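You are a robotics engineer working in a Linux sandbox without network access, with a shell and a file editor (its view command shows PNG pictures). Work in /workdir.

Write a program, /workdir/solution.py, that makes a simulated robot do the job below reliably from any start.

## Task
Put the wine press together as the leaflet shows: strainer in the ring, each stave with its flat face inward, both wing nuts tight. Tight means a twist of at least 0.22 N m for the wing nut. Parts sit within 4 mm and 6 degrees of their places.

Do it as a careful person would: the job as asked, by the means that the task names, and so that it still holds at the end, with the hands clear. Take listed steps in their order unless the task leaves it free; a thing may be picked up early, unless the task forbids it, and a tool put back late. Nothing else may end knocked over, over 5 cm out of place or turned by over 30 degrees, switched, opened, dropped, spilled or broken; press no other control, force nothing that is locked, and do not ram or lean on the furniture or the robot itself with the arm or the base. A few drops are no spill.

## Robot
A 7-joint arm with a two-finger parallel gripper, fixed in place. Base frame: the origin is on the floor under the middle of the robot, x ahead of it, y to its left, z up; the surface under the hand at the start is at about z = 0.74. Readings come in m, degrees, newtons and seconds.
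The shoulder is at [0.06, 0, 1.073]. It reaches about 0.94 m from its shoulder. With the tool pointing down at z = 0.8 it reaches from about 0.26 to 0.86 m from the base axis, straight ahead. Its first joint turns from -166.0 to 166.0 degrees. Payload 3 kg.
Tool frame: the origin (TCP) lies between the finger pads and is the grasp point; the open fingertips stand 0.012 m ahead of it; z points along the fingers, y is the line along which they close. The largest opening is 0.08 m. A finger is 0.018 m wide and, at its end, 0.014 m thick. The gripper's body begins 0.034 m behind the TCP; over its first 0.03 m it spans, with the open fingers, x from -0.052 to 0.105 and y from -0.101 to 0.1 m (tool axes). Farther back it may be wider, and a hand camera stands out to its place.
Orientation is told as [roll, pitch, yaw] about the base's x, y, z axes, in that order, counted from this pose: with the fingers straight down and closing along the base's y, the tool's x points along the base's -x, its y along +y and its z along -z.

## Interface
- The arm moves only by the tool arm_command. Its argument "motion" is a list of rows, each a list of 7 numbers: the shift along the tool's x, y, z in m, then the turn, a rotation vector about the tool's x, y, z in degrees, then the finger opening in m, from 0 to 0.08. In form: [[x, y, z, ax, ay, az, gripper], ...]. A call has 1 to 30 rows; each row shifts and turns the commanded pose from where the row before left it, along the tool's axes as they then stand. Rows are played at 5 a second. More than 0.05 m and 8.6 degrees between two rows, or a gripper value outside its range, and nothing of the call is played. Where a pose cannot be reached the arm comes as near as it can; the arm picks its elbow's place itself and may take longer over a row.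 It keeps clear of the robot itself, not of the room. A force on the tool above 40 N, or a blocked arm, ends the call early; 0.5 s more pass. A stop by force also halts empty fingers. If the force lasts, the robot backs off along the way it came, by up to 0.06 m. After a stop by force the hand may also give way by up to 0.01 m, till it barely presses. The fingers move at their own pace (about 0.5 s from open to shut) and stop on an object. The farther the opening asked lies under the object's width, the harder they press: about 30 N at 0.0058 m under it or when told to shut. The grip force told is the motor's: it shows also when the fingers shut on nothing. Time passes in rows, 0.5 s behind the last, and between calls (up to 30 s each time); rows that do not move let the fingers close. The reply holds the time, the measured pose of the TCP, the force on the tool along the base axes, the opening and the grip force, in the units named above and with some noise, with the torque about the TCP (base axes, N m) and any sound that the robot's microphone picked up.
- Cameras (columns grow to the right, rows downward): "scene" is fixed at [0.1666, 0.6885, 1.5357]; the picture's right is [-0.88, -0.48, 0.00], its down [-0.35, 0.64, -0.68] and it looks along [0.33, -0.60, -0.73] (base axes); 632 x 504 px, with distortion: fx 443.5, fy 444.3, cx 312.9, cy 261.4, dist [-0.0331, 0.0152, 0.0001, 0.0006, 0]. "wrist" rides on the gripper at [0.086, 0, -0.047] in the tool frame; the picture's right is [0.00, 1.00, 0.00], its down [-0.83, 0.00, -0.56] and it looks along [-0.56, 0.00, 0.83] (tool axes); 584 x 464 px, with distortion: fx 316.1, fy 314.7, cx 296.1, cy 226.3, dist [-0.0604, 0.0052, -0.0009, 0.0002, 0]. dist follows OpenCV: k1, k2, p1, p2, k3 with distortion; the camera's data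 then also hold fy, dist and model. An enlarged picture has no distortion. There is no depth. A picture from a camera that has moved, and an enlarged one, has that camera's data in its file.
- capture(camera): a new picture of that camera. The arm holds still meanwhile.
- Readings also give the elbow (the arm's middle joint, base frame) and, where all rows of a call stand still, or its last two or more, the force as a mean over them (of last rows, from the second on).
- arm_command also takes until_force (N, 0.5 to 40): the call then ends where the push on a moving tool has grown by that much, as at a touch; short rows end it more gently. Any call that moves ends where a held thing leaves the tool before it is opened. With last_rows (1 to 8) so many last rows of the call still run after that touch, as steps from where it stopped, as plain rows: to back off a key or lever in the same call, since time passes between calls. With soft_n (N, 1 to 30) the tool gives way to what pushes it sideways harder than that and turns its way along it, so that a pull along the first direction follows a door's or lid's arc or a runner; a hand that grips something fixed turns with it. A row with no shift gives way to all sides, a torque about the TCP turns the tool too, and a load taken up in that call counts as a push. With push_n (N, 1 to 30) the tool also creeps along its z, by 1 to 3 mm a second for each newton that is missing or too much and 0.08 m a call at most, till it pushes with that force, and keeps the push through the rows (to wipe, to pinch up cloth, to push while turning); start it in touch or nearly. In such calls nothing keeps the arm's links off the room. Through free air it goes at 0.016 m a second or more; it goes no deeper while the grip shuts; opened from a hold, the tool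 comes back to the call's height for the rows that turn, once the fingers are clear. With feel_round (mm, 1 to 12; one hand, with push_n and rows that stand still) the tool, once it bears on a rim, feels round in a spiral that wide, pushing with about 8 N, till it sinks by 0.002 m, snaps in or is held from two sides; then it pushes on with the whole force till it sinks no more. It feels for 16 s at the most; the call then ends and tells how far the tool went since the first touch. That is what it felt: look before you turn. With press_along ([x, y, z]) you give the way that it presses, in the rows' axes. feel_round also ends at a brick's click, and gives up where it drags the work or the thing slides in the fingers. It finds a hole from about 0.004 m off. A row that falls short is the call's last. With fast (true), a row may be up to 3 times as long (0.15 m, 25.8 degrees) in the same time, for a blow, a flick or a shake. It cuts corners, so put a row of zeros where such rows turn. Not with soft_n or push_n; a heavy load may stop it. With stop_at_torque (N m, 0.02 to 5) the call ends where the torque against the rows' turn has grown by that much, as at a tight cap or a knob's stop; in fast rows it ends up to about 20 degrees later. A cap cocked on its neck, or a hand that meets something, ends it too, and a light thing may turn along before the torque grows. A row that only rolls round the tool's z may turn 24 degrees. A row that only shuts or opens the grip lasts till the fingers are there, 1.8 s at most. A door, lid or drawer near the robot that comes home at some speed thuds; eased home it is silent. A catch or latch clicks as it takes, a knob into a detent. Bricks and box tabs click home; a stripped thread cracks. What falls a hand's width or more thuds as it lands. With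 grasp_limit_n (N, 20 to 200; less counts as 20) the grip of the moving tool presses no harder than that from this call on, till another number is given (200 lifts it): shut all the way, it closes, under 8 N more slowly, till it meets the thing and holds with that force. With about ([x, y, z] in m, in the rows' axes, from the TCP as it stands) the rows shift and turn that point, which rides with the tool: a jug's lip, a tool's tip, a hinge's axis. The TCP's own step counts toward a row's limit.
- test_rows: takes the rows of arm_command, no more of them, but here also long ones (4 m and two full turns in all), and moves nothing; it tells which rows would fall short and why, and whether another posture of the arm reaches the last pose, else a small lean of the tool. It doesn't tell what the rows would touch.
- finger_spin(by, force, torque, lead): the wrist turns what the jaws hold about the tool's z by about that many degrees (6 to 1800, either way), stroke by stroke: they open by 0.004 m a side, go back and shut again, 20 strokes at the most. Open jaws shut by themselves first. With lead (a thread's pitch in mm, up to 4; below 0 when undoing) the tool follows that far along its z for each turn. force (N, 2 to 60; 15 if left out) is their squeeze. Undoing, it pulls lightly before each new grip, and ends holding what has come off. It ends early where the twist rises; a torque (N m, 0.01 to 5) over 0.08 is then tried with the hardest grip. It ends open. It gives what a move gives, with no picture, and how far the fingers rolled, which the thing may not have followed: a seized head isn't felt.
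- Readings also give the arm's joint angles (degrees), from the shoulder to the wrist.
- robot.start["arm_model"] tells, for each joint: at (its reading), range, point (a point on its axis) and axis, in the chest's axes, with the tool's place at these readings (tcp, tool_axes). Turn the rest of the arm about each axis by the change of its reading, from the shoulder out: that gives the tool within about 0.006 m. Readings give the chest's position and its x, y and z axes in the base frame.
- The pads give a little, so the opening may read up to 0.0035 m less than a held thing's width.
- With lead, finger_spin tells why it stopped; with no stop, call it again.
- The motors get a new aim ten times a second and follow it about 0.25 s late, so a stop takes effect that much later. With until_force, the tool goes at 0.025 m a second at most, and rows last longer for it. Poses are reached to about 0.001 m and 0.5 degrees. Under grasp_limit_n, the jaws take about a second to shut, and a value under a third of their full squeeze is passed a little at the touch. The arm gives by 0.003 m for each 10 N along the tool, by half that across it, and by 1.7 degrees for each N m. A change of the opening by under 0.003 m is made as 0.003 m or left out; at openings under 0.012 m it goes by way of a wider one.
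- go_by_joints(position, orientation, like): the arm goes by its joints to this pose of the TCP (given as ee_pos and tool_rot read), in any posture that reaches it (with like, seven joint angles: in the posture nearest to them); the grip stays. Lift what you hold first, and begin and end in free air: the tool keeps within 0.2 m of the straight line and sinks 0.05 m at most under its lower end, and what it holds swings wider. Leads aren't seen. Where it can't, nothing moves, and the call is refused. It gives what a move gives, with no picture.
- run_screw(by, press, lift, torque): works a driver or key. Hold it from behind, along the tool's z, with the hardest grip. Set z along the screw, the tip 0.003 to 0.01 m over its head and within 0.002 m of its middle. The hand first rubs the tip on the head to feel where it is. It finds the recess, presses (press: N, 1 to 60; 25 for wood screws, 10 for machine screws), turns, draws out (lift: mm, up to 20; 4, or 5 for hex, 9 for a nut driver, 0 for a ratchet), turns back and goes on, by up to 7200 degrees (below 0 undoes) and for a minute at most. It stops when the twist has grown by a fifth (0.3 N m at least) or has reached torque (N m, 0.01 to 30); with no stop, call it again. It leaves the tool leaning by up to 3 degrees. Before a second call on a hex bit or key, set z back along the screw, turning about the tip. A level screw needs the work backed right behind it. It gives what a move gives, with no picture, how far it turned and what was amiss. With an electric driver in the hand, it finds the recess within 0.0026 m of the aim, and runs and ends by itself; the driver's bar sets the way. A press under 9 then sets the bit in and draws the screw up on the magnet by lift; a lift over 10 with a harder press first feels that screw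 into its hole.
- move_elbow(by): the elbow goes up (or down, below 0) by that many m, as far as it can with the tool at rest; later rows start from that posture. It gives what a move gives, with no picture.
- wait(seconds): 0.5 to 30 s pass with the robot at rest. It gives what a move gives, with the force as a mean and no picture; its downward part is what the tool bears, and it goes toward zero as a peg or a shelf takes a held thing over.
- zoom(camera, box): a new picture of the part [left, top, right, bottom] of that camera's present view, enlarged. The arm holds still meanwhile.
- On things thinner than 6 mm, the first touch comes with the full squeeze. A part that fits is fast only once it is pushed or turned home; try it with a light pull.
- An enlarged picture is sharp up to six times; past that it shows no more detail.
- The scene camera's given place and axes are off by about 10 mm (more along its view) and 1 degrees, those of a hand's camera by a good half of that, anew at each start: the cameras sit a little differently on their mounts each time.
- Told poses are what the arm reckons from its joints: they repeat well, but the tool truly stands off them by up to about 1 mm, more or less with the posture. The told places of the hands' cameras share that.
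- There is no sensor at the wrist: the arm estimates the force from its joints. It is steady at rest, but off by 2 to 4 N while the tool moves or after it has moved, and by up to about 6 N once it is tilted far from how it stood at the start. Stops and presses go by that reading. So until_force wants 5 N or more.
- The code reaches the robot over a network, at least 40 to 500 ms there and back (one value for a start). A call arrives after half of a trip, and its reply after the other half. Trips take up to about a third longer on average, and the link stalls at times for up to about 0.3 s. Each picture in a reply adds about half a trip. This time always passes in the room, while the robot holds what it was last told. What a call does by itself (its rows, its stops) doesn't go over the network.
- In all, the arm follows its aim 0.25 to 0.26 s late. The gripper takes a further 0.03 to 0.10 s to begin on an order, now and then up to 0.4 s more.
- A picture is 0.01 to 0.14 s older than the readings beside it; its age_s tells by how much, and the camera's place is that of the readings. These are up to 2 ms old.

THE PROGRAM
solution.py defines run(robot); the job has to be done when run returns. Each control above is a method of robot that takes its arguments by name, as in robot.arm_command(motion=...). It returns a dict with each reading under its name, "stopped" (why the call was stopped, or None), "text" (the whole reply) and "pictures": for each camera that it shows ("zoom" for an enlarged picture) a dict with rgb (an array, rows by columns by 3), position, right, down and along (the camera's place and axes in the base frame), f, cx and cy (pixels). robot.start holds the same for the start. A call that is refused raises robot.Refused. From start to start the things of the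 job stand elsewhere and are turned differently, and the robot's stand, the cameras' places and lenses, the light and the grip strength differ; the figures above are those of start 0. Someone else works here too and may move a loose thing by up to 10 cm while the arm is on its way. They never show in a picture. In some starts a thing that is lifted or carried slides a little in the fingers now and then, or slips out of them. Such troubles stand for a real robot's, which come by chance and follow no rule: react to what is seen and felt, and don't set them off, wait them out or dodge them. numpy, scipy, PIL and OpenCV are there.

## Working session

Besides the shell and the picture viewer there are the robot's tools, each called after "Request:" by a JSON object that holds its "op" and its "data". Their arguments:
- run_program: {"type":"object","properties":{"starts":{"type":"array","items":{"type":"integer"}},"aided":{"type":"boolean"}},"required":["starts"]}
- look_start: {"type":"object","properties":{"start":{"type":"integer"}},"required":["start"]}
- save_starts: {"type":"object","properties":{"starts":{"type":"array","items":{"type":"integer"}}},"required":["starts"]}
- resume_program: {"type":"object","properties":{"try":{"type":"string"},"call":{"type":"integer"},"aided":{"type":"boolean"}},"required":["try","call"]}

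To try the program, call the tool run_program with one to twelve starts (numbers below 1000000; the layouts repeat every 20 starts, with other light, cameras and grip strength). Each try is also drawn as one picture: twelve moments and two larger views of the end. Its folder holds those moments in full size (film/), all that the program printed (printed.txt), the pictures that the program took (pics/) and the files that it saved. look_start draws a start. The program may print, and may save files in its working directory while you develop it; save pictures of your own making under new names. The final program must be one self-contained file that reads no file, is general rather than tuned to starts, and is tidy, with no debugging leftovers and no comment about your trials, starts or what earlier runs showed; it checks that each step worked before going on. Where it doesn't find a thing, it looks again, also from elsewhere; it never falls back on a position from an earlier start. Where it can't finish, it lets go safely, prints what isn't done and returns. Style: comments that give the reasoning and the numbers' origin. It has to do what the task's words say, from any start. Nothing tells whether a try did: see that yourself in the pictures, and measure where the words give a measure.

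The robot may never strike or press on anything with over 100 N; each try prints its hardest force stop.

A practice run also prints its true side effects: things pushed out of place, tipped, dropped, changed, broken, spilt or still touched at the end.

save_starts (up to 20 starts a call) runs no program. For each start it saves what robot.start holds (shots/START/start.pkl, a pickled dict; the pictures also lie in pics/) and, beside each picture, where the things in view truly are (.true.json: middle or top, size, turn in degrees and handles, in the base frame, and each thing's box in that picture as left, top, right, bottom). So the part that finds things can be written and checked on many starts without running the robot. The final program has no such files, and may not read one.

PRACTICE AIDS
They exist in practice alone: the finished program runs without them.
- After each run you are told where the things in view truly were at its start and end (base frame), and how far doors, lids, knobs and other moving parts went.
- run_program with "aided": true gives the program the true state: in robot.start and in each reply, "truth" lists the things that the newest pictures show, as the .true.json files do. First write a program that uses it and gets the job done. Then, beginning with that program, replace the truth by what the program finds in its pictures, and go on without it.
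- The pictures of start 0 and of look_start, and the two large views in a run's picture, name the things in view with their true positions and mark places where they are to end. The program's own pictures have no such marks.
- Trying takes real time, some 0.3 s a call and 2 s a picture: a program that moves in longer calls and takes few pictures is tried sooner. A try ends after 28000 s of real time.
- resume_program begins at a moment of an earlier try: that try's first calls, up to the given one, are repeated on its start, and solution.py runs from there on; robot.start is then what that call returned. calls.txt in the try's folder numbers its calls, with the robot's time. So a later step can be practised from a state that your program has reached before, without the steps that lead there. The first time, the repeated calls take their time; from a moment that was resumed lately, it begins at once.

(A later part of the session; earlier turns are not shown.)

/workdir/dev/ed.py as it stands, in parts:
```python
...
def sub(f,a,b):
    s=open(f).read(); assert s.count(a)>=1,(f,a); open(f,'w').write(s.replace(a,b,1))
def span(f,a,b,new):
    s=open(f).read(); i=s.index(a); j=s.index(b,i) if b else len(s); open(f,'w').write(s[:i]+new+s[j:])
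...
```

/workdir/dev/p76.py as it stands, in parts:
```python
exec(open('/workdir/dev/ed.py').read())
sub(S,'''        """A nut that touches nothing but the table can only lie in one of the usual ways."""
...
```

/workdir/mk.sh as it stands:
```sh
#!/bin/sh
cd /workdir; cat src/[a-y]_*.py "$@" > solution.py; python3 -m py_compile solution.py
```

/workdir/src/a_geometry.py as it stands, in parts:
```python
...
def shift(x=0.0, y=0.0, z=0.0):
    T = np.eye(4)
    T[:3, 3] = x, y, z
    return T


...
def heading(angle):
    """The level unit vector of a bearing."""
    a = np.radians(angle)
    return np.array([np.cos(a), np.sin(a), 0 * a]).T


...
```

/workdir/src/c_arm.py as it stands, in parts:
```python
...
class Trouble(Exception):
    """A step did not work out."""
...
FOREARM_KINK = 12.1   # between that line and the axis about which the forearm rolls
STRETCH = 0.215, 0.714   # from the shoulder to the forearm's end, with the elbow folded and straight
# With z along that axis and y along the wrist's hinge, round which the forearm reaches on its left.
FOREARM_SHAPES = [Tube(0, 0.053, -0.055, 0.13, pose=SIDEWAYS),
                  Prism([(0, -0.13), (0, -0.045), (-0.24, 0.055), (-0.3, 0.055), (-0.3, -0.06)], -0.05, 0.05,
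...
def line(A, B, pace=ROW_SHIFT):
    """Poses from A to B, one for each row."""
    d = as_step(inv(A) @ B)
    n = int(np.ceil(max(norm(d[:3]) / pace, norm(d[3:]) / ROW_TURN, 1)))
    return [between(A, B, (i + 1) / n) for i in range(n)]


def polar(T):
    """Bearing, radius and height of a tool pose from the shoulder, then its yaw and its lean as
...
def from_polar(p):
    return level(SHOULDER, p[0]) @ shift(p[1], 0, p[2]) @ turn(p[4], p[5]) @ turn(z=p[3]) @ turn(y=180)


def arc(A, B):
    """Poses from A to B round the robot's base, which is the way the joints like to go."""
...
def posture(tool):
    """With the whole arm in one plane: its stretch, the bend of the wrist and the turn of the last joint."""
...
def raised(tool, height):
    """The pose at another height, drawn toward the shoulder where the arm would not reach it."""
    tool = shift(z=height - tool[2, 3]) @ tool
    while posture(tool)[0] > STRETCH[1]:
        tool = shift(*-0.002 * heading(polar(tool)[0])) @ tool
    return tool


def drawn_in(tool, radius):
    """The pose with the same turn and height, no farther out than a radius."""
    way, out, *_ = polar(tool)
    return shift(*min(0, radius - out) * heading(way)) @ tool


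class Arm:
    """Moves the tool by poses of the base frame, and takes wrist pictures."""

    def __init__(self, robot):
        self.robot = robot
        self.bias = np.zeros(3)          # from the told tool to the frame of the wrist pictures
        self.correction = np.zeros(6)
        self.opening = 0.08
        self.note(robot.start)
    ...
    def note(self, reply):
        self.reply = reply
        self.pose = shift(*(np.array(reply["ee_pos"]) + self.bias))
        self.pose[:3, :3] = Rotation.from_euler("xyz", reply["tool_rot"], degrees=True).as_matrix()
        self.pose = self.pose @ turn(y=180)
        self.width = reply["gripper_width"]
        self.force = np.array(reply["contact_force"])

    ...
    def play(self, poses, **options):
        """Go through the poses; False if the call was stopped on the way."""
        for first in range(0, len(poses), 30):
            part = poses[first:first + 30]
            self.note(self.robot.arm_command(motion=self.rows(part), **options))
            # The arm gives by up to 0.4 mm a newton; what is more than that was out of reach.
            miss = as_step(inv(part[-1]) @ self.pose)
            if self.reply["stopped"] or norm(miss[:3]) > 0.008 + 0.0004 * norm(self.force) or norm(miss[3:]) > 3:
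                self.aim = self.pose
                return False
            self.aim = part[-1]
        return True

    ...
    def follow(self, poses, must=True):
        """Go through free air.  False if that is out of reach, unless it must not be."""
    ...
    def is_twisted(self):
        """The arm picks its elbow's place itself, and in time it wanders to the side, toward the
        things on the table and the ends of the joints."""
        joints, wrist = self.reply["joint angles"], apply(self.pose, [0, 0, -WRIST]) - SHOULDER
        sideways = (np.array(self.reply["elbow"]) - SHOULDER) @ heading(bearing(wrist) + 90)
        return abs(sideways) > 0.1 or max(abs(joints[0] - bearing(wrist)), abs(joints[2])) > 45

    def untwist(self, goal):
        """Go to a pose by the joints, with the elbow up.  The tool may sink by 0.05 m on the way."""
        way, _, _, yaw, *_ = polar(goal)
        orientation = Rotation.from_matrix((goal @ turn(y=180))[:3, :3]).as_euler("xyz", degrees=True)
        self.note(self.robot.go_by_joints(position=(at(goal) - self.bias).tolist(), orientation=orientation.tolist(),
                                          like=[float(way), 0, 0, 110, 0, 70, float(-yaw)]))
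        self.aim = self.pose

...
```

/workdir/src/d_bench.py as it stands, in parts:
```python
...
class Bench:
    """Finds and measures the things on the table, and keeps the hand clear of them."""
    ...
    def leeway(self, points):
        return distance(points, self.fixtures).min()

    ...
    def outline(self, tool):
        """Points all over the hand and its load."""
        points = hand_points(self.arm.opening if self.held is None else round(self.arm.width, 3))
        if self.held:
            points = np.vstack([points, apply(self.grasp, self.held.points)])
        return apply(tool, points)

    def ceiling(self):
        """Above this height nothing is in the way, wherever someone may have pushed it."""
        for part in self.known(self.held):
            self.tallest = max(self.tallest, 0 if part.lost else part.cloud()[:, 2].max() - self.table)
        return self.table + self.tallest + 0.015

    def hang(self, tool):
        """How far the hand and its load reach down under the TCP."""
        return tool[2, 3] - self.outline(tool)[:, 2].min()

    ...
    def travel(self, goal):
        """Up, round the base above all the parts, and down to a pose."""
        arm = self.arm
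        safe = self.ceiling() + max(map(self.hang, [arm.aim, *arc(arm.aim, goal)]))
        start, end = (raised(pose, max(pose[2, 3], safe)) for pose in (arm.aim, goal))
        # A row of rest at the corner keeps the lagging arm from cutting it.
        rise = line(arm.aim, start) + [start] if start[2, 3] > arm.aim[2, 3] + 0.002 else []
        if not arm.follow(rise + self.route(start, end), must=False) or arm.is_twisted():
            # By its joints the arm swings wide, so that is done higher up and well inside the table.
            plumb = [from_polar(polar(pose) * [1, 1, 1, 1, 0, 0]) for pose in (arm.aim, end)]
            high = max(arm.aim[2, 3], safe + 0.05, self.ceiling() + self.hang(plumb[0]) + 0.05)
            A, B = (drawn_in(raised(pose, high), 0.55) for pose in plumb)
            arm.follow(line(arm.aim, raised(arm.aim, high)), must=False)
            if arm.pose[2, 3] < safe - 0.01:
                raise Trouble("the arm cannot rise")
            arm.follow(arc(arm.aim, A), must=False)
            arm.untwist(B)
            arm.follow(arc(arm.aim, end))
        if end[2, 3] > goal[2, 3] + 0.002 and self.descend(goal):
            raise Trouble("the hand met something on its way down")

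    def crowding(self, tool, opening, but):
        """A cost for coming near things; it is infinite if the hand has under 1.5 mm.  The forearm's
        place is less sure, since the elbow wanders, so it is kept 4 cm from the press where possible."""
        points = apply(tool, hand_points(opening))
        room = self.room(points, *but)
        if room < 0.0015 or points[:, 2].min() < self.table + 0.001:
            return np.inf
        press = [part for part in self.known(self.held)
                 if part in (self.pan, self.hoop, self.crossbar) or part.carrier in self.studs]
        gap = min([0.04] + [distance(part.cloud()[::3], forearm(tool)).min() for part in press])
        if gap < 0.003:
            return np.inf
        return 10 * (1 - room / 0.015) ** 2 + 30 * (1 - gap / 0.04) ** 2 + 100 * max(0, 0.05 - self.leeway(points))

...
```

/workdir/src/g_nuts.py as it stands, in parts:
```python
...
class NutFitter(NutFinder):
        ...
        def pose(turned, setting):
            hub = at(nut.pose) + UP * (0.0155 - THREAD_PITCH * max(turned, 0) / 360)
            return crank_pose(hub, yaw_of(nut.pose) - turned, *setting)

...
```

```bash
cd /workdir && cat dev/ed.py && python3 - <<'EOF'
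exec(open('dev/ed.py').read())
span(C,'def drawn_in(tool, radius):','class Arm:','''def at_radius(tool, radius):
    """The pose with the same turn and height at some distance from the shoulder."""
    way, out, *_ = polar(tool)
    return shift(*(radius - out) * heading(way)) @ tool


def drawn_in(tool, radius):
    return at_radius(tool, min(radius, polar(tool)[1]))


''')
sub(C,'''STRETCH = 0.215, 0.714   # from the shoulder to the forearm's end, with the elbow folded and straight
''','''STRETCH = 0.215, 0.714   # from the shoulder to the forearm's end, with the elbow folded and straight
PLUMB_RADIUS = 0.55      # with the hand pointing down so far out, the upper arm can stand plumb
''')
span(D,'''            # By its joints the arm swings wide''','''        if end[2, 3] > goal[2, 3] + 0.002''','''            self.unwind(end, safe)
''')
sub(D,'''    def crowding(self''','''    def unwind(self, end, safe):
        """Go to a pose by way of the arm's plain posture.  By its joints the arm swings wide, so that is
        done above the safe height and well inside the table."""
        arm = self.arm
        plumb = [from_polar(polar(pose) * [1, 1, 1, 1, 0, 0]) for pose in (arm.aim, end)]
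        high = max(arm.aim[2, 3], safe + 0.05, self.ceiling() + self.hang(plumb[0]) + 0.05)
        A, B = (drawn_in(raised(pose, high), PLUMB_RADIUS) for pose in plumb)
        arm.follow(line(arm.aim, raised(arm.aim, high)), must=False)
        if arm.pose[2, 3] < safe - 0.01:
            raise Trouble("the arm cannot rise")
        arm.follow(arc(arm.aim, A), must=False)
        try:
            arm.untwist(B)
        except arm.robot.Refused:
            # With the elbow far aside the tool would sink too deep.  It stays level if the upper arm is plumb.
            A, B = at_radius(A, PLUMB_RADIUS), at_radius(B, PLUMB_RADIUS)
            if min(self.leeway(self.outline(pose)) for pose in (A, B)) < 0:
                raise
            arm.follow(arc(arm.aim, A), must=False)
            arm.robot.move_elbow(by=0.2)
            arm.untwist(B)
        arm.follow(arc(arm.aim, end))

    def crowding(self''')
EOF
diff -r bak/ctx11/src src 2>/dev/null | head -90 || true; ls bak/ctx11
cat > dev/e13.py <<'EOF'


def run(robot):
    s = robot.start
    arm = Arm.__new__(Arm)
    arm.robot, arm.bias, arm.opening = robot, np.zeros(3), 0.0
    arm.note(s); arm.aim = arm.pose
    b = Bench(arm)
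    b.tallest = 0.27
    print(arm.reply["joint angles"], arm.is_twisted())
    b.travel(shift(-0.01, 0.005) @ arm.pose)
    print("ok", arm.reply["joint angles"], arm.reply["ee_pos"], arm.reply["tool_rot"], arm.width, arm.is_twisted())
EOF
./mk.sh dev/e13.py
```

```text
import os
os.chdir('/workdir')
def sub(f,a,b):
    s=open(f).read(); assert s.count(a)>=1,(f,a); open(f,'w').write(s.replace(a,b,1))
def span(f,a,b,new):
    s=open(f).read(); i=s.index(a); j=s.index(b,i) if b else len(s); open(f,'w').write(s[:i]+new+s[j:])
A,B,C,D,E_,S,F,G=['src/'+n for n in ('a_geometry.py','b_vision.py','c_arm.py','d_bench.py','e_handler.py','f_strays.py','g_nuts.py','h_job.py')]
a_geometry.py
b_vision.py
c_arm.py
d_bench.py
e_handler.py
f_strays.py
g_nuts.py
h_job.py
```

Request:
{"op": "resume_program", "data": {"try": "044_start66", "call": 1160}}

```text
start 66: the program ran to its end; ended at 2142 s after 8 calls; force stops 0; side effects: press nut is still touched; picture: runs/049_start66/film.png
truly, at the start (base frame, m): press pan middle [0.451, 0.355, 0.838], turned -136.0 degrees; stave ring middle [0.235, 0.505, 0.75], turned 112.0 degrees; round strainer middle [0.848, 0.114, 0.756], turned -29.0 degrees; oak stave middle [0.642, 0.332, 0.798], turned -154.0 degrees; oak stave middle [0.667, 0.281, 0.798], turned -154.0 degrees; oak stave middle [0.691, 0.231, 0.798], turned -154.0 degrees; oak stave middle [0.716, 0.18, 0.798], turned -154.0 degrees; oak stave middle [0.689, 0.354, 0.798], turned -154.0 degrees; oak stave middle [0.714, 0.304, 0.798], turned -154.0 degrees; oak stave middle [0.738, 0.253, 0.798], turned -154.0 degrees; oak stave middle [0.762, 0.203, 0.798], turned -154.0 degrees; oak stave middle [0.736, 0.377, 0.798], turned -154.0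 degrees; oak stave middle [0.76, 0.327, 0.798], turned -154.0 degrees; oak stave middle [0.785, 0.276, 0.798], turned -154.0 degrees; oak stave middle [0.809, 0.226, 0.798], turned -154.0 degrees; basket hoop middle [0.06, 0.615, 0.749], turned -24.0 degrees
truly, at the end (base frame, m): press pan middle [0.451, 0.355, 0.838], turned -136.0 degrees; stave ring middle [0.46, 0.347, 0.795], turned 43.0 degrees; round strainer middle [0.459, 0.346, 0.801], turned 109.0 degrees; oak stave middle [0.417, 0.306, 0.842], turned -137.0 degrees; oak stave middle [0.443, 0.291, 0.842], turned -107.0 degrees; oak stave middle [0.403, 0.333, 0.842], turned -167.0 degrees; oak stave middle [0.404, 0.364, 0.842], turned 163.0 degrees; oak stave middle [0.447, 0.403, 0.842], turned 103.0 degrees; oak stave middle [0.42, 0.39, 0.842], turned 133.0 degrees; oak stave middle [0.477, 0.403, 0.842], turned 73.0 degrees; oak stave middle [0.503, 0.386, 0.842], turned 43.0 degrees; oak stave middle [0.516, 0.329, 0.842], turned -17.0 degrees; oak stave middle [0.517, 0.36, 0.842], turned 13.0 degrees; oak stave middle [0.5, 0.304, 0.842], turned -47.0 degrees; oak stave middle [0.473, 0.29, 0.842], turned -78.0 degrees; basket hoop middle [0.461, 0.347, 0.887], turned -71.0 degrees
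[47.2, 49.0, -67.1, 68.3, 29.8, 139.9, -18.3] True
ok [15.1, 28.3, -10.3, 75.0, 10.4, 129.7, 6.0] [0.5561, 0.0949, 1.1126] [0.8, 52.8, 0.7] 0.0441 False
```

```bash
cd /workdir && ./mk.sh && cat src/b_vision.py
```

```text
# --------------------------------------------------------------------------- vision

class Picture:
    """A picture with its camera's pose.  correction is what the calibration found wrong
    with the told pose, as a step in the camera's own axes."""

    def __init__(self, data, correction=(0,) * 6):
        u, _, v = np.linalg.svd(np.column_stack([data["right"], data["down"], data["along"]]))
        self.told = shift(*data["position"])
        self.told[:3, :3] = u @ v
        self.focal = np.array([data["f"], data.get("fy", data["f"])])
        self.centre = np.array([data["cx"], data["cy"]])
        self.dist = data.get("dist")
        self.size = np.array(data["rgb"].shape[1::-1])
        # Logarithms make steps of colour independent of the exposure; 16 keeps the grain
        # of dark places down.
        self.log = np.log(cv2.GaussianBlur(data["rgb"].astype(np.float32), (0, 0), 0.7) + 16)
        self.screen = []   # the hand, where it stands before the lens
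        self.correct(correction)

    def correct(self, correction):
        self.pose = self.told @ step(correction)
        self.eye = at(self.pose)

    def project(self, points):
        X = (np.asarray(points) - self.eye) @ self.pose[:3, :3]
        x = X[..., :2] / np.maximum(X[..., 2:], 1e-3)
        if self.dist is not None:
            k1, k2, p1, p2, _ = self.dist
            u, v = x[..., :1], x[..., 1:]
            r = np.minimum(u * u + v * v, 2.0)   # the polynomial is void outside the picture
            x = x * (1 + k1 * r + k2 * r * r) + np.concatenate(
                [2 * p1 * u * v + p2 * (r + 2 * u * u), p1 * (r + 2 * v * v) + 2 * p2 * u * v], -1).clip(-0.01, 0.01)
        return x * self.focal + self.centre

    def inside(self, pixels, margin=2):
        return np.all((pixels > margin) & (pixels < self.size - 1 - margin), axis=-1)

    def sample(self, pixels):
        grid = np.clip(pixels, -10, 5000).astype(np.float32)
        return cv2.remap(self.log, grid[..., 0], grid[..., 1], cv2.INTER_LINEAR, borderMode=cv2.BORDER_REPLICATE)

    def pixel_size(self, point):
        return norm(point - self.eye) / self.focal[0]


def chroma(log):
    """Red over green and green over blue."""
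    return np.stack([log[..., 0] - log[..., 1], log[..., 1] - log[..., 2]], -1)


def material(name, tint):
    """How much a chroma, counted from the table's, is that of a material (0 to 1).  The red
    paint lies near (0.7, -0.1), oak and the rack near (0.1, 0.25), and the grey of steel and
    card near (-0.17, -0.05)."""
    red, yellow = tint[..., 0], tint[..., 1]
    if name == "red":
        return np.clip((red - yellow - 0.15) / 0.2, 0, 1)
    if name == "wood":
        return np.clip((yellow - 0.1) / 0.12, 0, 1) * np.clip((0.5 - red) / 0.15, 0, 1)
    return np.clip((-red - 0.04) / 0.07, 0, 1) * np.clip((0.16 - yellow) / 0.08, 0, 1)


def flat_view(picture, centre, reach, cell):
    """The colours on a level square round centre, where it is seen, and the cells' places."""
    span = np.arange(-int(reach / cell), int(reach / cell) + 1) * cell
    points = np.stack([*np.meshgrid(span, span), np.zeros((len(span),) * 2)], -1) + centre
    pixels = picture.project(points)
    seen = picture.inside(pixels)
    if picture.screen:
        seen[seen] = ~hidden(points[seen], picture.eye, picture.screen)
    return picture.sample(pixels), seen, points


class Stencil:
    """What a thing looks like from above: its material inside its section at some height, and
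    none in a band round that.  period is the turn after which the section repeats, and within
    the body blind it may look like anything."""

    def __init__(self, body, height, colour, period, blind=(), cell=0.003):
        self.height, self.colour = height, colour
        size = max(norm(apply(pose @ inv(shape.pose), shape.surface(0.01))[:, :2]).max() for shape, pose in body)
        self.cell = min(cell, size / 16)
        self.reach = size + 5 * self.cell
        self.yaws = np.arange(0, period, np.degrees(2.5 * self.cell / size)) if period else [0.0]
        span = np.arange(-int(self.reach / self.cell), int(self.reach / self.cell) + 1) * self.cell
        grid = np.stack([*np.meshgrid(span, span), np.full((len(span),) * 2, height)], -1)
        self.kernels = []
        for yaw in self.yaws:
            turned = apply(turn(z=-yaw), grid)
            d = np.where(distance(turned, blind) < 0, np.inf, distance(turned, body)) / self.cell
            inner, band = d < 0, (d > 2) & (d < 5)
            self.kernels.append((inner / inner.sum() - band / band.sum()).astype(np.float32))

    def matches(self, picture, table_chroma, centre, radius, count=3):
        """The best (score, pose) within radius of a point of the table; 1 is a perfect score."""
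        colours, seen, points = flat_view(picture, centre + UP * self.height, radius + self.reach, self.cell)
        # What is out of sight speaks neither for nor against a match.
        found = np.where(seen, material(self.colour, chroma(colours) - table_chroma), 0.3).astype(np.float32)
        scores = np.array([cv2.filter2D(found, -1, kernel) for kernel in self.kernels])
        best, which = scores.max(0), scores.argmax(0)
        best[norm(points[..., :2] - centre[:2]) > radius] = -1
        out = []
        for _ in range(count):
            index = np.unravel_index(best.argmax(), best.shape)
            out.append((float(best[index]), level([*points[index][:2], centre[2]], self.yaws[which[index]])))
            best[norm(points - points[index]) < 0.7 * self.reach] = -1
        return out


FAINTEST_EDGE = 0.04   # change of log colour per pixel; the grain of the wood stays under it
FEWEST_POINTS = 12     # of an outline; fewer would fit anywhere


def contrast(change):
    """The size of a step of log colour.  Shadows change all channels alike, so chroma counts extra."""
    return np.hypot(norm(change), 2 * norm(chroma(change)))


class Edges:
    """The edges of a body that a picture should show: points, and their normals in the picture."""

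    def __init__(self, picture, body, others=()):
        self.picture = picture
        spacing = 7 * picture.pixel_size(at(body[0][1]))
        rows = []
        for shape, pose in body:
            if shape.edges:
                local = shape.outline(apply(inv(pose), picture.eye), spacing)
                rows.append(np.c_[apply(pose, local[:, :3]), local[:, 3:] @ pose[:3, :3].T])
        points, tangents = np.hsplit(np.vstack(rows), 2)
        pixels = picture.project(points)
        along = picture.project(points + 1e-4 * tangents) - pixels
        # An edge that points at the camera shows too little of itself.
        keep = picture.inside(pixels, 4) & (norm(along) > 0.25e-4 / picture.pixel_size(points))
        keep[keep] = ~hidden(points[keep], picture.eye, [*body, *others, *picture.screen])
        self.points, self.pixels = points[keep], pixels[keep]
        self.along = along[keep] / norm(along[keep])[:, None]
        self.normals = self.along[:, ::-1] * [1, -1]

    def strengths(self, reach):
        """Offsets along the normals, in half pixels, and the step of colour at each."""
        offsets = np.arange(-2 * int(reach) - 3, 2 * int(reach) + 4) / 2
        across = self.pixels[:, None] + offsets[:, None] * self.normals[:, None]
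        colours = sum(self.picture.sample(across + k * self.along[:, None]) for k in (-2, 0, 2)) / 3
        return offsets[1:-1], contrast(colours[:, 2:] - colours[:, :-2])

    def nearest(self, reach):
        """The offset of the clearest step near each point, and whether there is one."""
        offsets, g = self.strengths(reach)
        peak = (g[:, 1:-1] >= g[:, :-2]) & (g[:, 1:-1] >= g[:, 2:])
        i = np.argmax(np.sqrt(g[:, 1:-1]) * peak * np.exp(-0.5 * (offsets[1:-1] / reach) ** 2), 1) + 1
        k = np.arange(len(g))
        before, top, after = g[k, i - 1], g[k, i], g[k, i + 1]
        fine = np.clip((before - after) / (before - 2 * top + after - 1e-9), -1, 1) / 4
        return offsets[i] + fine, peak[k, i - 1] & (top > FAINTEST_EDGE)

    def borne_out(self):
        """For each point, whether the picture shows a step within 0.35 mm or a pixel of it."""
        limit = max(1.0, 0.00035 / self.picture.pixel_size(self.points[0]))
        offsets, found = self.nearest(2.5 * limit)
        return found & (np.abs(offsets) < limit)

    def slopes(self, frame, spread):
        """How far the points move along their normals for a hundredth of each spread, per spread."""
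        columns = []
        for d in np.diag(spread)[spread > 0]:
            there = self.picture.project(apply(frame @ step(d / 100) @ inv(frame), self.points))
            columns.append(100 * ((there - self.pixels) * self.normals).sum(1))
        return np.column_stack(columns)


def best_guess(views, frame, spread, width):
    """Try a cloud of motions, narrowed round the best again and again, and return the one that
    lays most points of the views' edges on steps of colour."""
    slopes = np.vstack([edges.slopes(frame, spread) for edges in views])
    reach = min(60.0, 2 * width * np.percentile(norm(slopes), 90) + 3)
    offsets, g = zip(*(edges.strengths(reach) for edges in views))
    offsets, g = offsets[0], np.vstack(g)
    g = (g / (g + 2 * FAINTEST_EDGE)).astype(np.float32)
    random = np.random.default_rng(0)
    dof, rows = slopes.shape[1], np.arange(len(g))
    parents = np.zeros((1, dof))
    while True:
        blur = 0.2 * width * np.median(norm(slopes))
        cloud = parents[random.integers(len(parents), size=1200)] + width * random.normal(size=(1200, dof))
        cloud = np.vstack([parents, cloud])
        wide = cv2.dilate(g, np.ones((1, 2 * int(blur) + 1)))
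        wide = cv2.GaussianBlur(wide, (0, 1), max(blur, 0.5), sigmaY=0.01)
        index = np.clip(np.rint(2 * (cloud @ slopes.T - offsets[0])), 0, len(offsets) - 1).astype(int)
        score = wide[rows, index].mean(1) - 0.002 * (cloud ** 2).sum(1)
        parents = cloud[np.argsort(-score)[:20]]
        if blur < 0.4:
            return parents[0]
        width *= 0.4


def fit(pictures, body, frame, spread, others=()):
    """The motion that lays a body's edges on the pictures, and the agreement then: the share of
    its visible edges that they show.

    spread says how far the body may be off: a shift and a turn in the axes of frame, with
    zeros for what is known."""
    spread = np.array(spread, float)
    total = np.zeros(np.count_nonzero(spread))

    def motion():
        d = np.zeros(6)
        d[spread > 0] = total * spread[spread > 0]
        return frame @ step(d) @ inv(frame)

    def views():
        seen = [Edges(picture, moved(body, motion()), others) for picture in pictures]
        return [edges for edges in seen if len(edges.points) >= FEWEST_POINTS]

    for width in (1.0, 0.3):
        if seen := views():
            total = total + best_guess(seen, frame, spread, width)
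    for reach in (3.0, 2.0, 1.5):
        if not (seen := views()):
            return np.eye(4), 0.0
        offsets, found = np.hstack([edges.nearest(reach) for edges in seen])
        slopes = np.vstack([edges.slopes(frame, spread) for edges in seen])[found > 0]
        offsets, change = offsets[found > 0], np.zeros(len(total))
        for _ in range(5):   # least squares that gives little weight to far points
            weighted = slopes.T / (1 + (3 * (offsets - slopes @ change) / reach) ** 2)
            change = np.linalg.solve(weighted @ slopes + 2 * np.eye(len(total)), weighted @ offsets - 2 * total)
        total = total + change
    borne = [edges.borne_out() for edges in views()]
    return motion(), float(np.concatenate(borne).mean()) if borne else 0.0


def solve_camera(pictures, shapes, poses, height):
    """The camera's correction and the pose of a level thing, from pictures of it in which it seemed
    to have the given poses.  height is what is told of the table."""
    marks = []
    for picture, pose in zip(pictures, poses):
        edges = Edges(picture, place(shapes, pose))
        offsets, found = edges.nearest(2)
        pixels = edges.pixels + offsets[:, None] * edges.normals
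        marks.append((apply(inv(pose), edges.points[found]), pixels[found], edges.normals[found]))
    guess = level([*at(poses[0])[:2], height], yaw_of(poses[0]))
    # Likely sizes: the mount's error as the robot's data give it, the thing's pose, and what
    # the arm's own reckoning is off by in each view.
    scale = np.r_[0.005, 0.005, 0.01, [0.7] * 3, 0.01, 0.01, 0.002, 0, 0, 5, [0.0004] * 3 * len(pictures)]

    def misses(x, weigh):
        values, out = x * scale, [x]
        for picture, (points, pixels, normals), wander in zip(pictures, marks, values[12:].reshape(-1, 3)):
            picture.correct(values[:6])
            there = picture.project(apply(guess @ step(values[6:12]), points) + wander)
            out.append(weigh(((there - pixels) * normals).sum(1)))
        return np.concatenate(out)

    # Plain squares lead near from afar; after that, stray points are given less weight.
    near = least_squares(misses, np.zeros(len(scale)), args=[np.asarray]).x
    best = least_squares(misses, near, args=[np.arctan]).x * scale
    return best[:6], guess @ step(best[6:12]), np.abs(best[12:]).max()
```

```bash
cd /workdir && cat src/f_strays.py
```

```text
# --------------------------------------------------------------------- fallen staves

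# The points round a spot of the table that one scan covers.
PATCH = np.array([(x, y, 0) for x in range(-140, 141, 4) for y in range(-140, 141, 4)]) / 1000
BAR_TURN = 5   # degrees between the directions in which bars are sought


def bar_scores(picture, points, known):
    """For each direction in the picture, how much it looks like the middle of a stave at each point:
    a long straight edge 5 to 13 mm off on either side.  A stave has the rack's colour, so that only
    its edges tell it, and those of the known body do not count."""
    plain = np.ones(picture.size[::-1], np.float32)
    if known:
        edges = Edges(picture, known)
        for pixel, along in zip(edges.pixels, edges.along):
            cv2.line(plain, *np.rint([pixel - 4 * along, pixel + 4 * along]).astype(int), 0, 3)
    pixels = picture.project(points)
    scale, half = 0.001 / picture.pixel_size(points.mean(0)), 260   # the cells are millimetres
    square = np.stack(np.meshgrid(*[np.arange(-half, half + 1)] * 2), -1)
    scores = []
    for angle in range(0, 180, BAR_TURN):
        axes = turn(z=angle)[:2, :2]
        grid = (picture.size / 2 + scale * square @ axes.T).astype(np.float32)
        colours = cv2.blur(picture.sample(grid), (7, 1))
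        edge = contrast(np.roll(colours, 1, 0) - np.roll(colours, -1, 0))
        edge = edge / (edge + 3 * FAINTEST_EDGE) * cv2.remap(plain, grid, None, cv2.INTER_LINEAR)
        lines = cv2.blur(cv2.dilate(edge, np.ones((3, 1))), (95, 1))
        sides = cv2.dilate(np.maximum(lines - cv2.blur(lines, (1, 21)), 0), np.ones((9, 1)))
        bars = np.sqrt(np.roll(sides, 9, 0) * np.roll(sides, -9, 0))
        column, row = np.rint((pixels - picture.size / 2) @ axes / scale + half).clip(0, 2 * half).astype(int).T
        scores.append(bars[row, column])
    return np.array(scores).T


def bar_poses(pictures, points, leans, floor, known, count):
    """Poses, about their middles, of the staves that several pictures agree on best, among the
    points and leans, outside the known body and no lower than the floor."""
    points = points[distance(points, known) > 0.002]
    scores = [bar_scores(picture, points, known) for picture in pictures]
    best = np.argsort(-sum(score.max(1) for score in scores))[:6000]
    points = points[best]
    ways = np.array([turn(z=yaw) @ turn(y=lean) for lean in leans
                     for yaw in np.arange(0, 360, 5 / np.sin(np.radians(max(lean, 0.5))))])
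    total = 0
    for picture, score in zip(pictures, scores):
        slopes = np.stack([picture.project(points + 0.001 * d) - picture.project(points) for d in np.eye(3)], -1)
        du, dv = (slopes @ ways[:, :3, 2].T).transpose(1, 0, 2)
        index = np.rint(np.degrees(np.arctan2(dv, du)) / BAR_TURN).astype(int) % score.shape[1]
        total = total + np.take_along_axis(score[best], index, 1)
    total[points[:, 2:] - STAVE_LENGTH / 2 * ways[:, 2, 2] < floor - 0.004] = 0
    poses = []
    for _ in range(count):
        i, k = np.unravel_index(total.argmax(), total.shape)
        poses.append(shift(*points[i]) @ ways[k])
        axis = ways[k, :3, 2]
        near = (norm(np.cross(points - points[i], axis)) < 0.012) & (norm(points - points[i]) < 0.04)
        total[np.ix_(near, np.abs(ways[:, :3, 2] @ axis) > 0.94)] = 0
    return poses


class Retriever(Handler):
    """A stave that slips may come to lie anyhow, on the rack or against it, so it is sought in space."""

    def stave_fit(self, stave, poses, spread, pictures):
        """The best (agreement, pose) of a stave near any of some poses; spread is in its own axes."""
        others, trials = bodies(other for other in self.known(stave) if not other.lost), [(0.0, poses[0])]
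        for pose in poses:
            share, pose = self.fitted(stave, pose, spread, *pictures, frame=pose @ shift(*stave.middle))
            points = apply(pose, stave.points)
            shown = sum(np.mean(picture.inside(picture.project(points))) > 0.6 for picture in pictures)
            # Its axis is 6.5 mm under its faces.  The ends may be in a hole, of which the models know nothing,
            # and another stave that it leans on gives way by up to 10 mm at the top.
            axis = apply(pose, stave.middle + np.outer(np.linspace(-0.03, 0.03, 13), UP))
            gaps = distance(axis, others) + 0.15 * np.maximum(axis[:, 2] - self.table - 0.035, 0)
            if shown > 1 and points[:, 2].min() > self.table - 0.004 and gaps.min() > 0.003:
                trials.append((share, pose))
        return max(trials, key=by_merit)

    def look_round(self, centre, points, height=0.0):
        """Enlarged pictures of some points, from above and from three sides."""
        pictures = []
        for yaw, pitch in ((0, 34), (-75, 5), (45, 0), (165, 5)):
            self.look_at(centre, bearing(centre - SHOULDER) + yaw, pitch, height)
            pictures.append(self.arm.picture(points))
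        return pictures

    def scan(self, stave, centre):
        """Likely poses of a stave within 0.14 m of a point of the table."""
        known, floor = bodies(other for other in self.known(stave) if not other.lost), centre + PATCH
        pictures = self.look_round(centre, centre + 1.3 * PATCH)
        # It can be high up only where it has the press to lean on.
        points = np.vstack([floor + UP * z for z in np.arange(0.006, 0.125, 0.004)])
        points = points[(points[:, 2] < self.table + 0.075) | (norm((points - self.pan.centre())[:, :2]) < 0.1)]
        bars = bar_poses(pictures, points, range(90, 0, -6), self.table, known, 20)
        # One that has landed on its end shows little of its length, so those have a list of their own.
        on_rack = distance(floor + 0.01 * UP, self.rack.body()) < 0
        upright = floor + np.outer(STAVE_LENGTH / 2 + RACK_TOP * on_rack, UP)
        bars += bar_poses(pictures, upright, [0], self.table, known, 6)
        tries = [[bar @ turn(z=roll) @ shift(*-stave.middle) for roll in range(0, 180, 45)] for bar in bars]
        holes = [self.rack.pose @ hole for hole in RACK_HOLES] + [self.ring.pose @ slot for slot in SLOTS]
        tries += [[hole] for hole in holes if norm((at(hole) - centre)[:2]) < 0.15]
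        found = [self.stave_fit(stave, poses, [0.003, 0.003, 0.008, 3, 3, 12], pictures) for poses in tries]
        return [pose for share, pose in sorted(found, key=lambda trial: -trial[0])[:2] if share > 0.52]

    def identify(self, part, pose):
        """A stave is seen from three sides, which tells its faces apart."""
        if part.shapes is not STAVE:
            return super().identify(part, pose)
        part.pose, pictures = pose, []
        across = bearing(pose[:3, 2]) + 90 if 30 < lean_of(pose) < 150 else yaw_of(pose)
        for yaw, pitch in ((across, -5), (across + 90, 20), (across + 180, -5)):
            self.look_at(part.centre(), yaw, pitch)
            pictures.append(self.picture_of(part, 0.014))
        for spread in ([0.002, 0.002, 0.003, 3, 3, 6], [0.001, 0.001, 0.001, 1, 1, 2]):
            share, pose = self.stave_fit(part, [pose, pose @ turn(z=180)], spread, pictures)
        if share < 0.6:   # models laid on the rack or on plank joints reach 0.55
            return False
        part.pose = pose @ OTHER_END_UP if lean_of(pose) > 90 else pose
        part.lost, part.askew = False, True
        return True

    def search(self, part, centre):
        """Look for a part round a point of the table; True if it is there."""
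        return any(self.identify(part, pose) for pose in self.scan(part, centre))

    def find(self, part):
        """Small parts are sought where they fell, then by the two things that they can lean on."""
        if part.shapes not in (STAVE, NUT) or part.pose is None:
            return super().find(part)
        if part.carrier:
            super().find(part.carrier)
        fell = part.pose
        if (part.shapes is NUT or not part.lost) and self.identify(part, fell):
            return
        part.carrier, part.lost, scanned = None, True, []
        for centre in (at(fell), at(self.rack.pose), at(self.pan.pose)):
            centre = np.r_[centre[:2], self.table]
            if all(norm(centre - other) > 0.04 for other in scanned):
                if self.search(part, centre):
                    return
                scanned.append(centre)
        part.pose = fell
        super().find(part)


# ----------------------------------------------------------------------- fallen nuts

# The turns in which a nut is tried.  They lie 20 degrees apart, which a fit can bridge.
NUT_TURNS = np.array([turn(z=yaw) @ turn(y=lean) @ turn(z=spin) for lean in range(10, 180, 20)
                      for yaw in np.arange(0, 355, 20 / np.sin(np.radians(lean))) for spin in range(0, 180, 20)])


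def lattice(reach, cell):
    """A cube of points round the origin."""
    span = np.arange(-round(reach / cell), round(reach / cell) + 1) * cell
    return np.stack(np.meshgrid(span, span, span, indexing="ij"), -1)


def nut_poses(steel, cell, count):
    """Poses, from the middle of a cube of cells, in which most of a nut lies where steel is seen."""
    points = lattice(0.027, 0.003).reshape(-1, 3) + 0.0015 * np.array([1, 0, 1])
    points = points[distance(points, place(NUT, STANDING)) < 0]
    middle = points.mean(0)
    strides = np.array([len(steel) ** 2, len(steel), 1])
    places = np.rint(lattice(0.009, cell).reshape(-1, 3) / cell).astype(int)
    cells = (places + len(steel) // 2) @ strides
    scores = np.array([steel.ravel()[cells[:, None] + np.rint(apply(way, points - middle) / cell).astype(int) @ strides]
                       .mean(1) for way in NUT_TURNS])
    best = np.argsort(-scores.max(1))[:count]
    return [shift(*cell * places[scores[k].argmax()]) @ NUT_TURNS[k] @ shift(*-middle) for k in best]


def pinches(pose):
    """Grips on the hub or on a wing of a nut that lies anyhow.  Both pads have to meet it with their flats, at
    points so nearly opposite that friction keeps it from turning: within 22 degrees."""
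    points = apply(pose, surface(NUT, 0.0015))
    aims = apply(pose, [(0, 0, 0.006), (0, 0, WING_MIDDLE), (0.017, 0, 0.015), (-0.017, 0, 0.015)])
    for aim, yaw, pitch, aside, past in itertools.product(aims, range(0, 180, 10), range(-60, 61, 15),
                                                          (0, 0.005, -0.005), (0.006, 0.003, 0, -0.003)):
        tool = hand_down(aim, yaw, pitch) @ shift(aside, 0, past - FINGERTIP)
        local = apply(inv(tool), points)
        inset = np.minimum(0.009 - np.abs(local[:, 0]), FINGERTIP - local[:, 2])   # from the pads' edges
        local, inset = local[inset > -0.001], inset[inset > -0.001]
        if len(local):
            low, high = local[:, 1].min(), local[:, 1].max()
            this, other = (local[(inset > 0.0015) & (np.abs(local[:, 1] - y) < 0.0007), ::2] for y in (low, high))
            slant = np.min(norm(this[:, None] - other), initial=1) / max(high - low, 0.001)
            if slant < 0.4 and high - low > 0.004:
                for half in (0, 180):
                    yield (50 * slant - 2000 * past, round(high - low + 0.014, 3), round(high - low, 3),
                           inv(pose) @ tool @ shift(y=(low + high) / 2) @ turn(z=half))


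class NutFinder(Retriever):
    """A nut that slips may roll under the pan's rim, lean on the rack or stay on top of the press."""

    def steel_at(self, nut, pictures, points, blur):
        """How much the pictures show, on average, steel at each point that is not a known thing's.  It is
        told from its surroundings at the scale of blur."""
        others = [other for other in self.known(nut) if not other.lost]
        known, total, count = bodies(others), 0, 0
        steel = np.vstack([apply(other.pose, shape.surface(0.003)) for other in others for shape in other.shapes
                           if other.colour == "grey" or isinstance(shape, Tube) and shape.outer < 0.013])
        for picture in pictures:
            size = picture.pixel_size(points.mean(0))
            grey = material("grey", chroma(picture.log) - self.tint)
            for point in steel[~hidden(steel, picture.eye, known)]:
                cv2.circle(grey, picture.project(point).astype(int), int(0.003 / picture.pixel_size(point)), 0, -1)
            grey = cv2.GaussianBlur(grey, (0, 0), blur / size) - cv2.blur(grey, (int(0.1 / size),) * 2)
            pixels = picture.project(points)
            seen = picture.inside(pixels) & ~hidden(points, picture.eye, known + picture.screen)
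            columns, rows = pixels.clip(0, picture.size - 1).astype(int).T
            total, count = total + seen * grey[rows, columns], count + seen
        return total / np.maximum(count, 2.5)

    def nut_spots(self, nut, centre):
        """Likely places of a nut within 0.14 m of a point of the table, on it or on the things there."""
        corners = np.vstack([centre + 1.2 * PATCH, centre + 0.7 * PATCH + 0.19 * UP])
        pictures = self.look_round(centre + 0.06 * UP, corners, self.table + 0.36)
        points = np.vstack([centre + PATCH + UP * z for z in np.arange(0.008, 0.21, 0.004)])
        known = bodies(other for other in self.known(nut) if not other.lost)
        gaps = np.minimum(distance(points, known), points[:, 2] - self.table)
        points = points[(0.003 < gaps) & (gaps < 0.02) & (distance(points, self.fixtures) > 0.01)
                        & (distance(points, self.top) < -0.01)]
        scores, spots = self.steel_at(nut, pictures, points, 0.008), []
        while scores.max() > 0.15 and len(spots) < 2:   # a nut in plain view makes 0.4
            spots.append(points[scores.argmax()])
            scores[norm(points - spots[-1]) < 0.03] = 0
        return spots

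    def examine(self, nut, point):
        """Measure from all sides a nut that lies anyhow near a point; False if there is none."""
        pictures, cell = self.look_round(point, point + lattice(0.025, 0.025).reshape(-1, 3)), 0.0015
        cube = lattice(0.036, cell)
        steel = self.steel_at(nut, pictures, point + cube.reshape(-1, 3), 0.001).reshape(cube.shape[:3])
        nut.askew = True
        _, pose = max((self.fitted(nut, shift(*point) @ pose, [0.0015] * 3 + [8] * 3, *pictures)
                       for pose in nut_poses(steel, cell, 12)), key=by_merit)
        share, nut.pose = self.fitted(nut, pose, [0.0007] * 3 + [3] * 3, *pictures)
        twins = [other for other in self.known(nut) if other in self.nuts and not other.lost]
        # Wrong turns of a nut reach an agreement of 0.35.
        nut.lost = share < 0.5 or any(norm(twin.centre() - nut.centre()) < 0.01 for twin in twins)
        return not nut.lost

    def is_alone(self, nut):
        """A nut with nothing beside it or over it can only lie in one of the usual ways."""
        return self.room(np.vstack([nut.cloud(), nut.cloud() + 0.02 * UP]), nut) > 0.002

    def identify(self, part, pose):
        if part not in self.nuts:
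            return super().identify(part, pose)
        part.pose, part.askew = pose, False
        self.look_at(part.centre())
        share, part.pose, _ = self.recognise(part)
        # In one picture a nut can be mistaken for one that lies otherwise, with an agreement of up to 0.6.
        part.lost = share < 0.65 or not self.is_alone(part)
        return not part.lost or share > SURE and self.examine(part, part.centre())

    def search(self, part, centre):
        if part not in self.nuts:
            return super().search(part, centre)
        found = any(self.examine(part, spot) for spot in self.nut_spots(part, centre))
        return self.identify(part, part.pose) if found and self.is_alone(part) else found

    def lift(self):
        """A nut is first drawn outward, if some of the press overhangs it."""
        if self.held in self.nuts:
            outward, cloud = heading(bearing(self.held.centre() - self.pan.centre())), self.held.cloud()
            shaft = np.vstack([cloud + z * UP for z in np.arange(0.01, 0.06, 0.005)])
            by = next((by for by in np.arange(0, 0.05, 0.005) if self.room(shaft + by * outward) > 0.001), 0)
            if by:
                self.arm.feel(shift(*(by + 0.003) * outward + 0.001 * UP) @ self.arm.aim)
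        super().lift()

    def pinch(self, nut):
        """Take a nut by whatever the fingers can get at, so as to shift it to a free spot just as it lies."""
        grips = [(cost, opening, width, hold) for cost, opening, width, hold in pinches(nut.pose)
                 if self.crowding(nut.pose @ hold, opening, [nut]) < np.inf]
        self.take(nut, grips, self.landing(nut, [(0, shift(z=0.005) @ resting(NUT, nut.pose))]))

    def rake(self, nut):
        """With the shut fingertips, draw a nut 3 cm away from the nearest thing."""
        cloud, others = nut.cloud(), np.vstack([other.cloud() for other in self.known(nut) if not other.lost])
        nearest = others[np.argsort(norm((others - nut.centre())[:, :2]))[:40]].mean(0)
        options = []
        for side, height, yaw, pitch in itertools.product(range(-90, 91, 30), np.arange(0.002, 0.04, 0.002),
                                                          range(0, 360, 45), (0, 20, -20, 40, -40)):
            way = bearing(nut.centre() - nearest) + side
            within = cloud[cloud[:, 2] > cloud[:, 2].min() + height + 0.003]   # what the fingertips can catch
            if len(within):
                behind = within.mean(0) + ((within - within.mean(0)) @ heading(way)).min() * heading(way)
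                tip = hand_down([*behind[:2], cloud[:, 2].min() + height], way + yaw, pitch) @ shift(z=-FINGERTIP)
                leg = [shift(*by * heading(way)) @ tip for by in (-0.02, 0.02)]   # they are 2 to 3 cm thick
                options.append((0.3 * abs(side) + 1000 * height, 0.0, [leg]))
        _, self.arm.opening, ((start, end),) = self.choose(options, nut)
        self.misses.append(start)
        self.travel(self.aloft(start))
        self.descend(start)
        self.arm.feel(end, 10)
        self.arm.go(raised(self.arm.aim, self.arm.aim[2, 3] + 0.03), pace=0.015)
        nut.pose = shift(*(at(end) - at(start)) / 2) @ nut.pose
        self.find(nut)

    def free(self, nut):
        """Get a nut out of a place where the usual grips fail.  Raking is surer on the table, but would make it
        fall from higher up.  Where the one has failed, the other is tried."""
        if not (nut.askew or self.examine(nut, nut.centre())):
            raise Trouble("the wing nut is no longer where it was")
        low, failed = nut.centre()[2] < self.table + 0.04, len(self.misses) % 2 == 1
        first, second = (self.rake, self.pinch) if low != failed else (self.pinch, self.rake)
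        try:
            first(nut)
        except Stuck:
            second(nut)

    def set_down(self, part):
        if part in self.nuts and self.held is not part:
            lean = lean_of(part.pose)
            grips = NUT_GRIPS if lean < 30 else [] if part.askew else LYING_NUT_GRIPS[90 if lean < 105 else 118]
            try:
                self.take(part, grips, self.landing(part))
            except Stuck:
                self.free(part)
        if part not in self.nuts or self.held:
            super().set_down(part)
```

```bash
cd /workdir; cat runs/044_start69/printed.txt; ls runs/044_start69/film; awk '$2>1180 && $2<1480 {print $1,$2,$4}' runs/044_start69/calls.txt | sed 's/arm_command/a/' | tr '\n' ';' | cut -c1-3500
```

```text
wing nut 1: the hand met something on its way down
The wine press is assembled.
00_0s.png
01_62s.png
02_108s.png
03_199s.png
04_279s.png
05_432s.png
06_594s.png
07_863s.png
08_1011s.png
09_1245s.png
10_1454s.png
11_1706s.png
764 1182.1 capture;765 1183.3 a;766 1189.2 a;767 1191.0 a;768 1192.3 a;769 1192.6 zoom;770 1195.8 a;771 1197.2 a;772 1198.4 a;773 1199.6 a;774 1200.8 a;775 1202.2 a;776 1202.6 test_rows;777 1205.2 a;778 1206.4 a;779 1206.7 zoom;780 1208.0 test_rows;781 1210.0 a;782 1211.0 a;783 1212.2 a;784 1212.5 capture;785 1213.1 zoom;786 1215.2 a;787 1217.4 a;788 1218.6 a;789 1218.9 zoom;790 1220.4 a;791 1222.2 a;792 1223.5 a;793 1224.7 a;794 1226.3 a;795 1226.7 test_rows;796 1230.9 a;797 1232.1 a;798 1232.4 zoom;799 1233.3 capture;800 1233.8 zoom;801 1235.1 a;802 1236.1 a;803 1237.3 a;804 1237.6 zoom;805 1238.6 zoom;806 1240.2 a;807 1242.1 a;808 1245.0 a;809 1246.6 a;810 1247.8 a;811 1248.1 zoom;812 1250.0 a;813 1251.2 a;814 1252.6 a;815 1253.8 a;816 1255.0 a;817 1255.4 zoom;818 1256.1 test_rows;819 1259.0 a;820 1260.3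 a;821 1260.6 zoom;822 1264.0 test_rows;823 1266.9 a;824 1268.1 a;825 1268.5 capture;826 1269.0 zoom;827 1275.6 a;828 1277.8 a;829 1279.0 a;830 1279.4 zoom;831 1280.9 a;832 1283.7 a;833 1285.4 a;834 1286.6 a;835 1288.0 a;836 1288.6 test_rows;837 1292.8 a;838 1294.0 a;839 1294.3 zoom;840 1297.0 capture;841 1297.6 zoom;842 1298.2 zoom;843 1299.4 a;844 1303.5 a;845 1304.7 a;846 1305.0 zoom;847 1307.6 zoom;848 1308.1 zoom;849 1309.4 a;850 1310.9 a;851 1312.2 a;852 1313.4 a;853 1316.2 a;854 1317.4 a;855 1319.1 a;856 1320.3 a;857 1321.3 a;858 1322.5 a;859 1323.8 a;860 1325.4 a;861 1325.7 test_rows;862 1327.8 a;863 1329.0 a;864 1329.3 zoom;865 1329.9 zoom;866 1333.9 test_rows;867 1335.3 a;868 1338.0 a;869 1340.2 a;870 1350.1 a;871 1359.9 a;872 1365.0 a;873 1366.3 a;874 1366.6 test_rows;875 1368.4 a;876 1369.4 a;877 1370.7 a;878 1371.0 zoom;879 1371.5 zoom;880 1376.1 test_rows;881 1377.7 a;882 1380.3 a;883 1382.6 a;884 1392.4 a;885 1395.3 a;886 1396.5 a;887 1396.9 test_rows;888 1398.9 a;889 1400.1 a;890 1400.5 zoom;891 1401.0 zoom;892 1403.2 test_rows;893 1407.1 a;894 1409.7 a;895 1411.1 a;896 1412.3 a;897 1414.0 a;898 1414.3 test_rows;899 1417.1 a;900 1418.1 a;901 1420.1 a;902 1420.5 zoom;903 1421.0 zoom;904 1425.3 test_rows;905 1429.1 a;906 1431.8 a;907 1434.0 a;908 1435.6 a;909 1436.9 a;910 1437.2 test_rows;911 1439.7 a;912 1440.9 a;913 1441.2 zoom;914 1441.7 zoom;915 1444.2 test_rows;916 1447.7 a;917 1450.8 a;918 1452.8 a;919 1453.8 a;920 1455.0 a;921 1456.2 a;922 1457.6 a;923 1458.8 a;924 1460.1 a;925 1461.7 a;926 1462.9 a;927 1464.1 a;928 1465.5 a;929 1465.9 test_rows;930 1469.7 a;931 1471.2 a;932 1472.4 a;933 1472.7 zoom;934 1473.2 zoom;935 1476.9 test_rows;
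```

```bash
cd /workdir && ./mk.sh && awk 'length>120' solution.py | wc -l && mkdir -p bak/ctx12 && cp src/* bak/ctx12/ && cp solution.py bak/ctx12/solution.py && diff bak/final044/solution.py solution.py; tail -8 solution.py
```

```text
0
634a635
> PLUMB_RADIUS = 0.55      # with the hand pointing down so far out, the upper arm can stand plumb
716,717c717,718
< def drawn_in(tool, radius):
<     """The pose with the same turn and height, no farther out than a radius."""
---
> def at_radius(tool, radius):
>     """The pose with the same turn and height at some distance from the shoulder."""
719c720,724
<     return shift(*min(0, radius - out) * heading(way)) @ tool
---
>     return shift(*(radius - out) * heading(way)) @ tool
> 
> 
> def drawn_in(tool, radius):
>     return at_radius(tool, min(radius, polar(tool)[1]))
1025,1034c1030
<             # By its joints the arm swings wide, so that is done higher up and well inside the table.
<             plumb = [from_polar(polar(pose) * [1, 1, 1, 1, 0, 0]) for pose in (arm.aim, end)]
<             high = max(arm.aim[2, 3], safe + 0.05, self.ceiling() + self.hang(plumb[0]) + 0.05)
<             A, B = (drawn_in(raised(pose, high), 0.55) for pose in plumb)
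<             arm.follow(line(arm.aim, raised(arm.aim, high)), must=False)
<             if arm.pose[2, 3] < safe - 0.01:
<                 raise Trouble("the arm cannot rise")
<             arm.follow(arc(arm.aim, A), must=False)
<             arm.untwist(B)
<             arm.follow(arc(arm.aim, end))
---
>             self.unwind(end, safe)
1036a1033,1055
> 
>     def unwind(self, end, safe):
>         """Go to a pose by way of the arm's plain posture.  By its joints the arm swings wide, so that is
>         done above the safe height and well inside the table."""
>         arm = self.arm
>         plumb = [from_polar(polar(pose) * [1, 1, 1, 1, 0, 0]) for pose in (arm.aim, end)]
>         high = max(arm.aim[2, 3], safe + 0.05, self.ceiling() + self.hang(plumb[0]) + 0.05)
>         A, B = (drawn_in(raised(pose, high), PLUMB_RADIUS) for pose in plumb)
>         arm.follow(line(arm.aim, raised(arm.aim, high)), must=False)
>         if arm.pose[2, 3] < safe - 0.01:
>             raise Trouble("the arm cannot rise")
>         arm.follow(arc(arm.aim, A), must=False)
>         try:
>             arm.untwist(B)
>         except arm.robot.Refused:
>             # With the elbow far aside the tool would sink too deep.  It stays level if the upper arm is plumb.
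>             A, B = at_radius(A, PLUMB_RADIUS), at_radius(B, PLUMB_RADIUS)
>             if min(self.leeway(self.outline(pose)) for pose in (A, B)) < 0:
>                 raise
>             arm.follow(arc(arm.aim, A), must=False)
>             arm.robot.move_elbow(by=0.2)
>             arm.untwist(B)
>         arm.follow(arc(arm.aim, end))


def run(robot):
    job = Job(Arm(robot))
    undone = list(itertools.dropwhile(lambda step: job.persist(*step), job.steps()))
    if not job.persist("clearing the hand", job.withdraw, 2) and job.held:
        job.persist("letting go", job.release, 2)
    print("Not done: " + ", ".join(name for name, _ in undone) if undone else "The wine press is assembled.")
```

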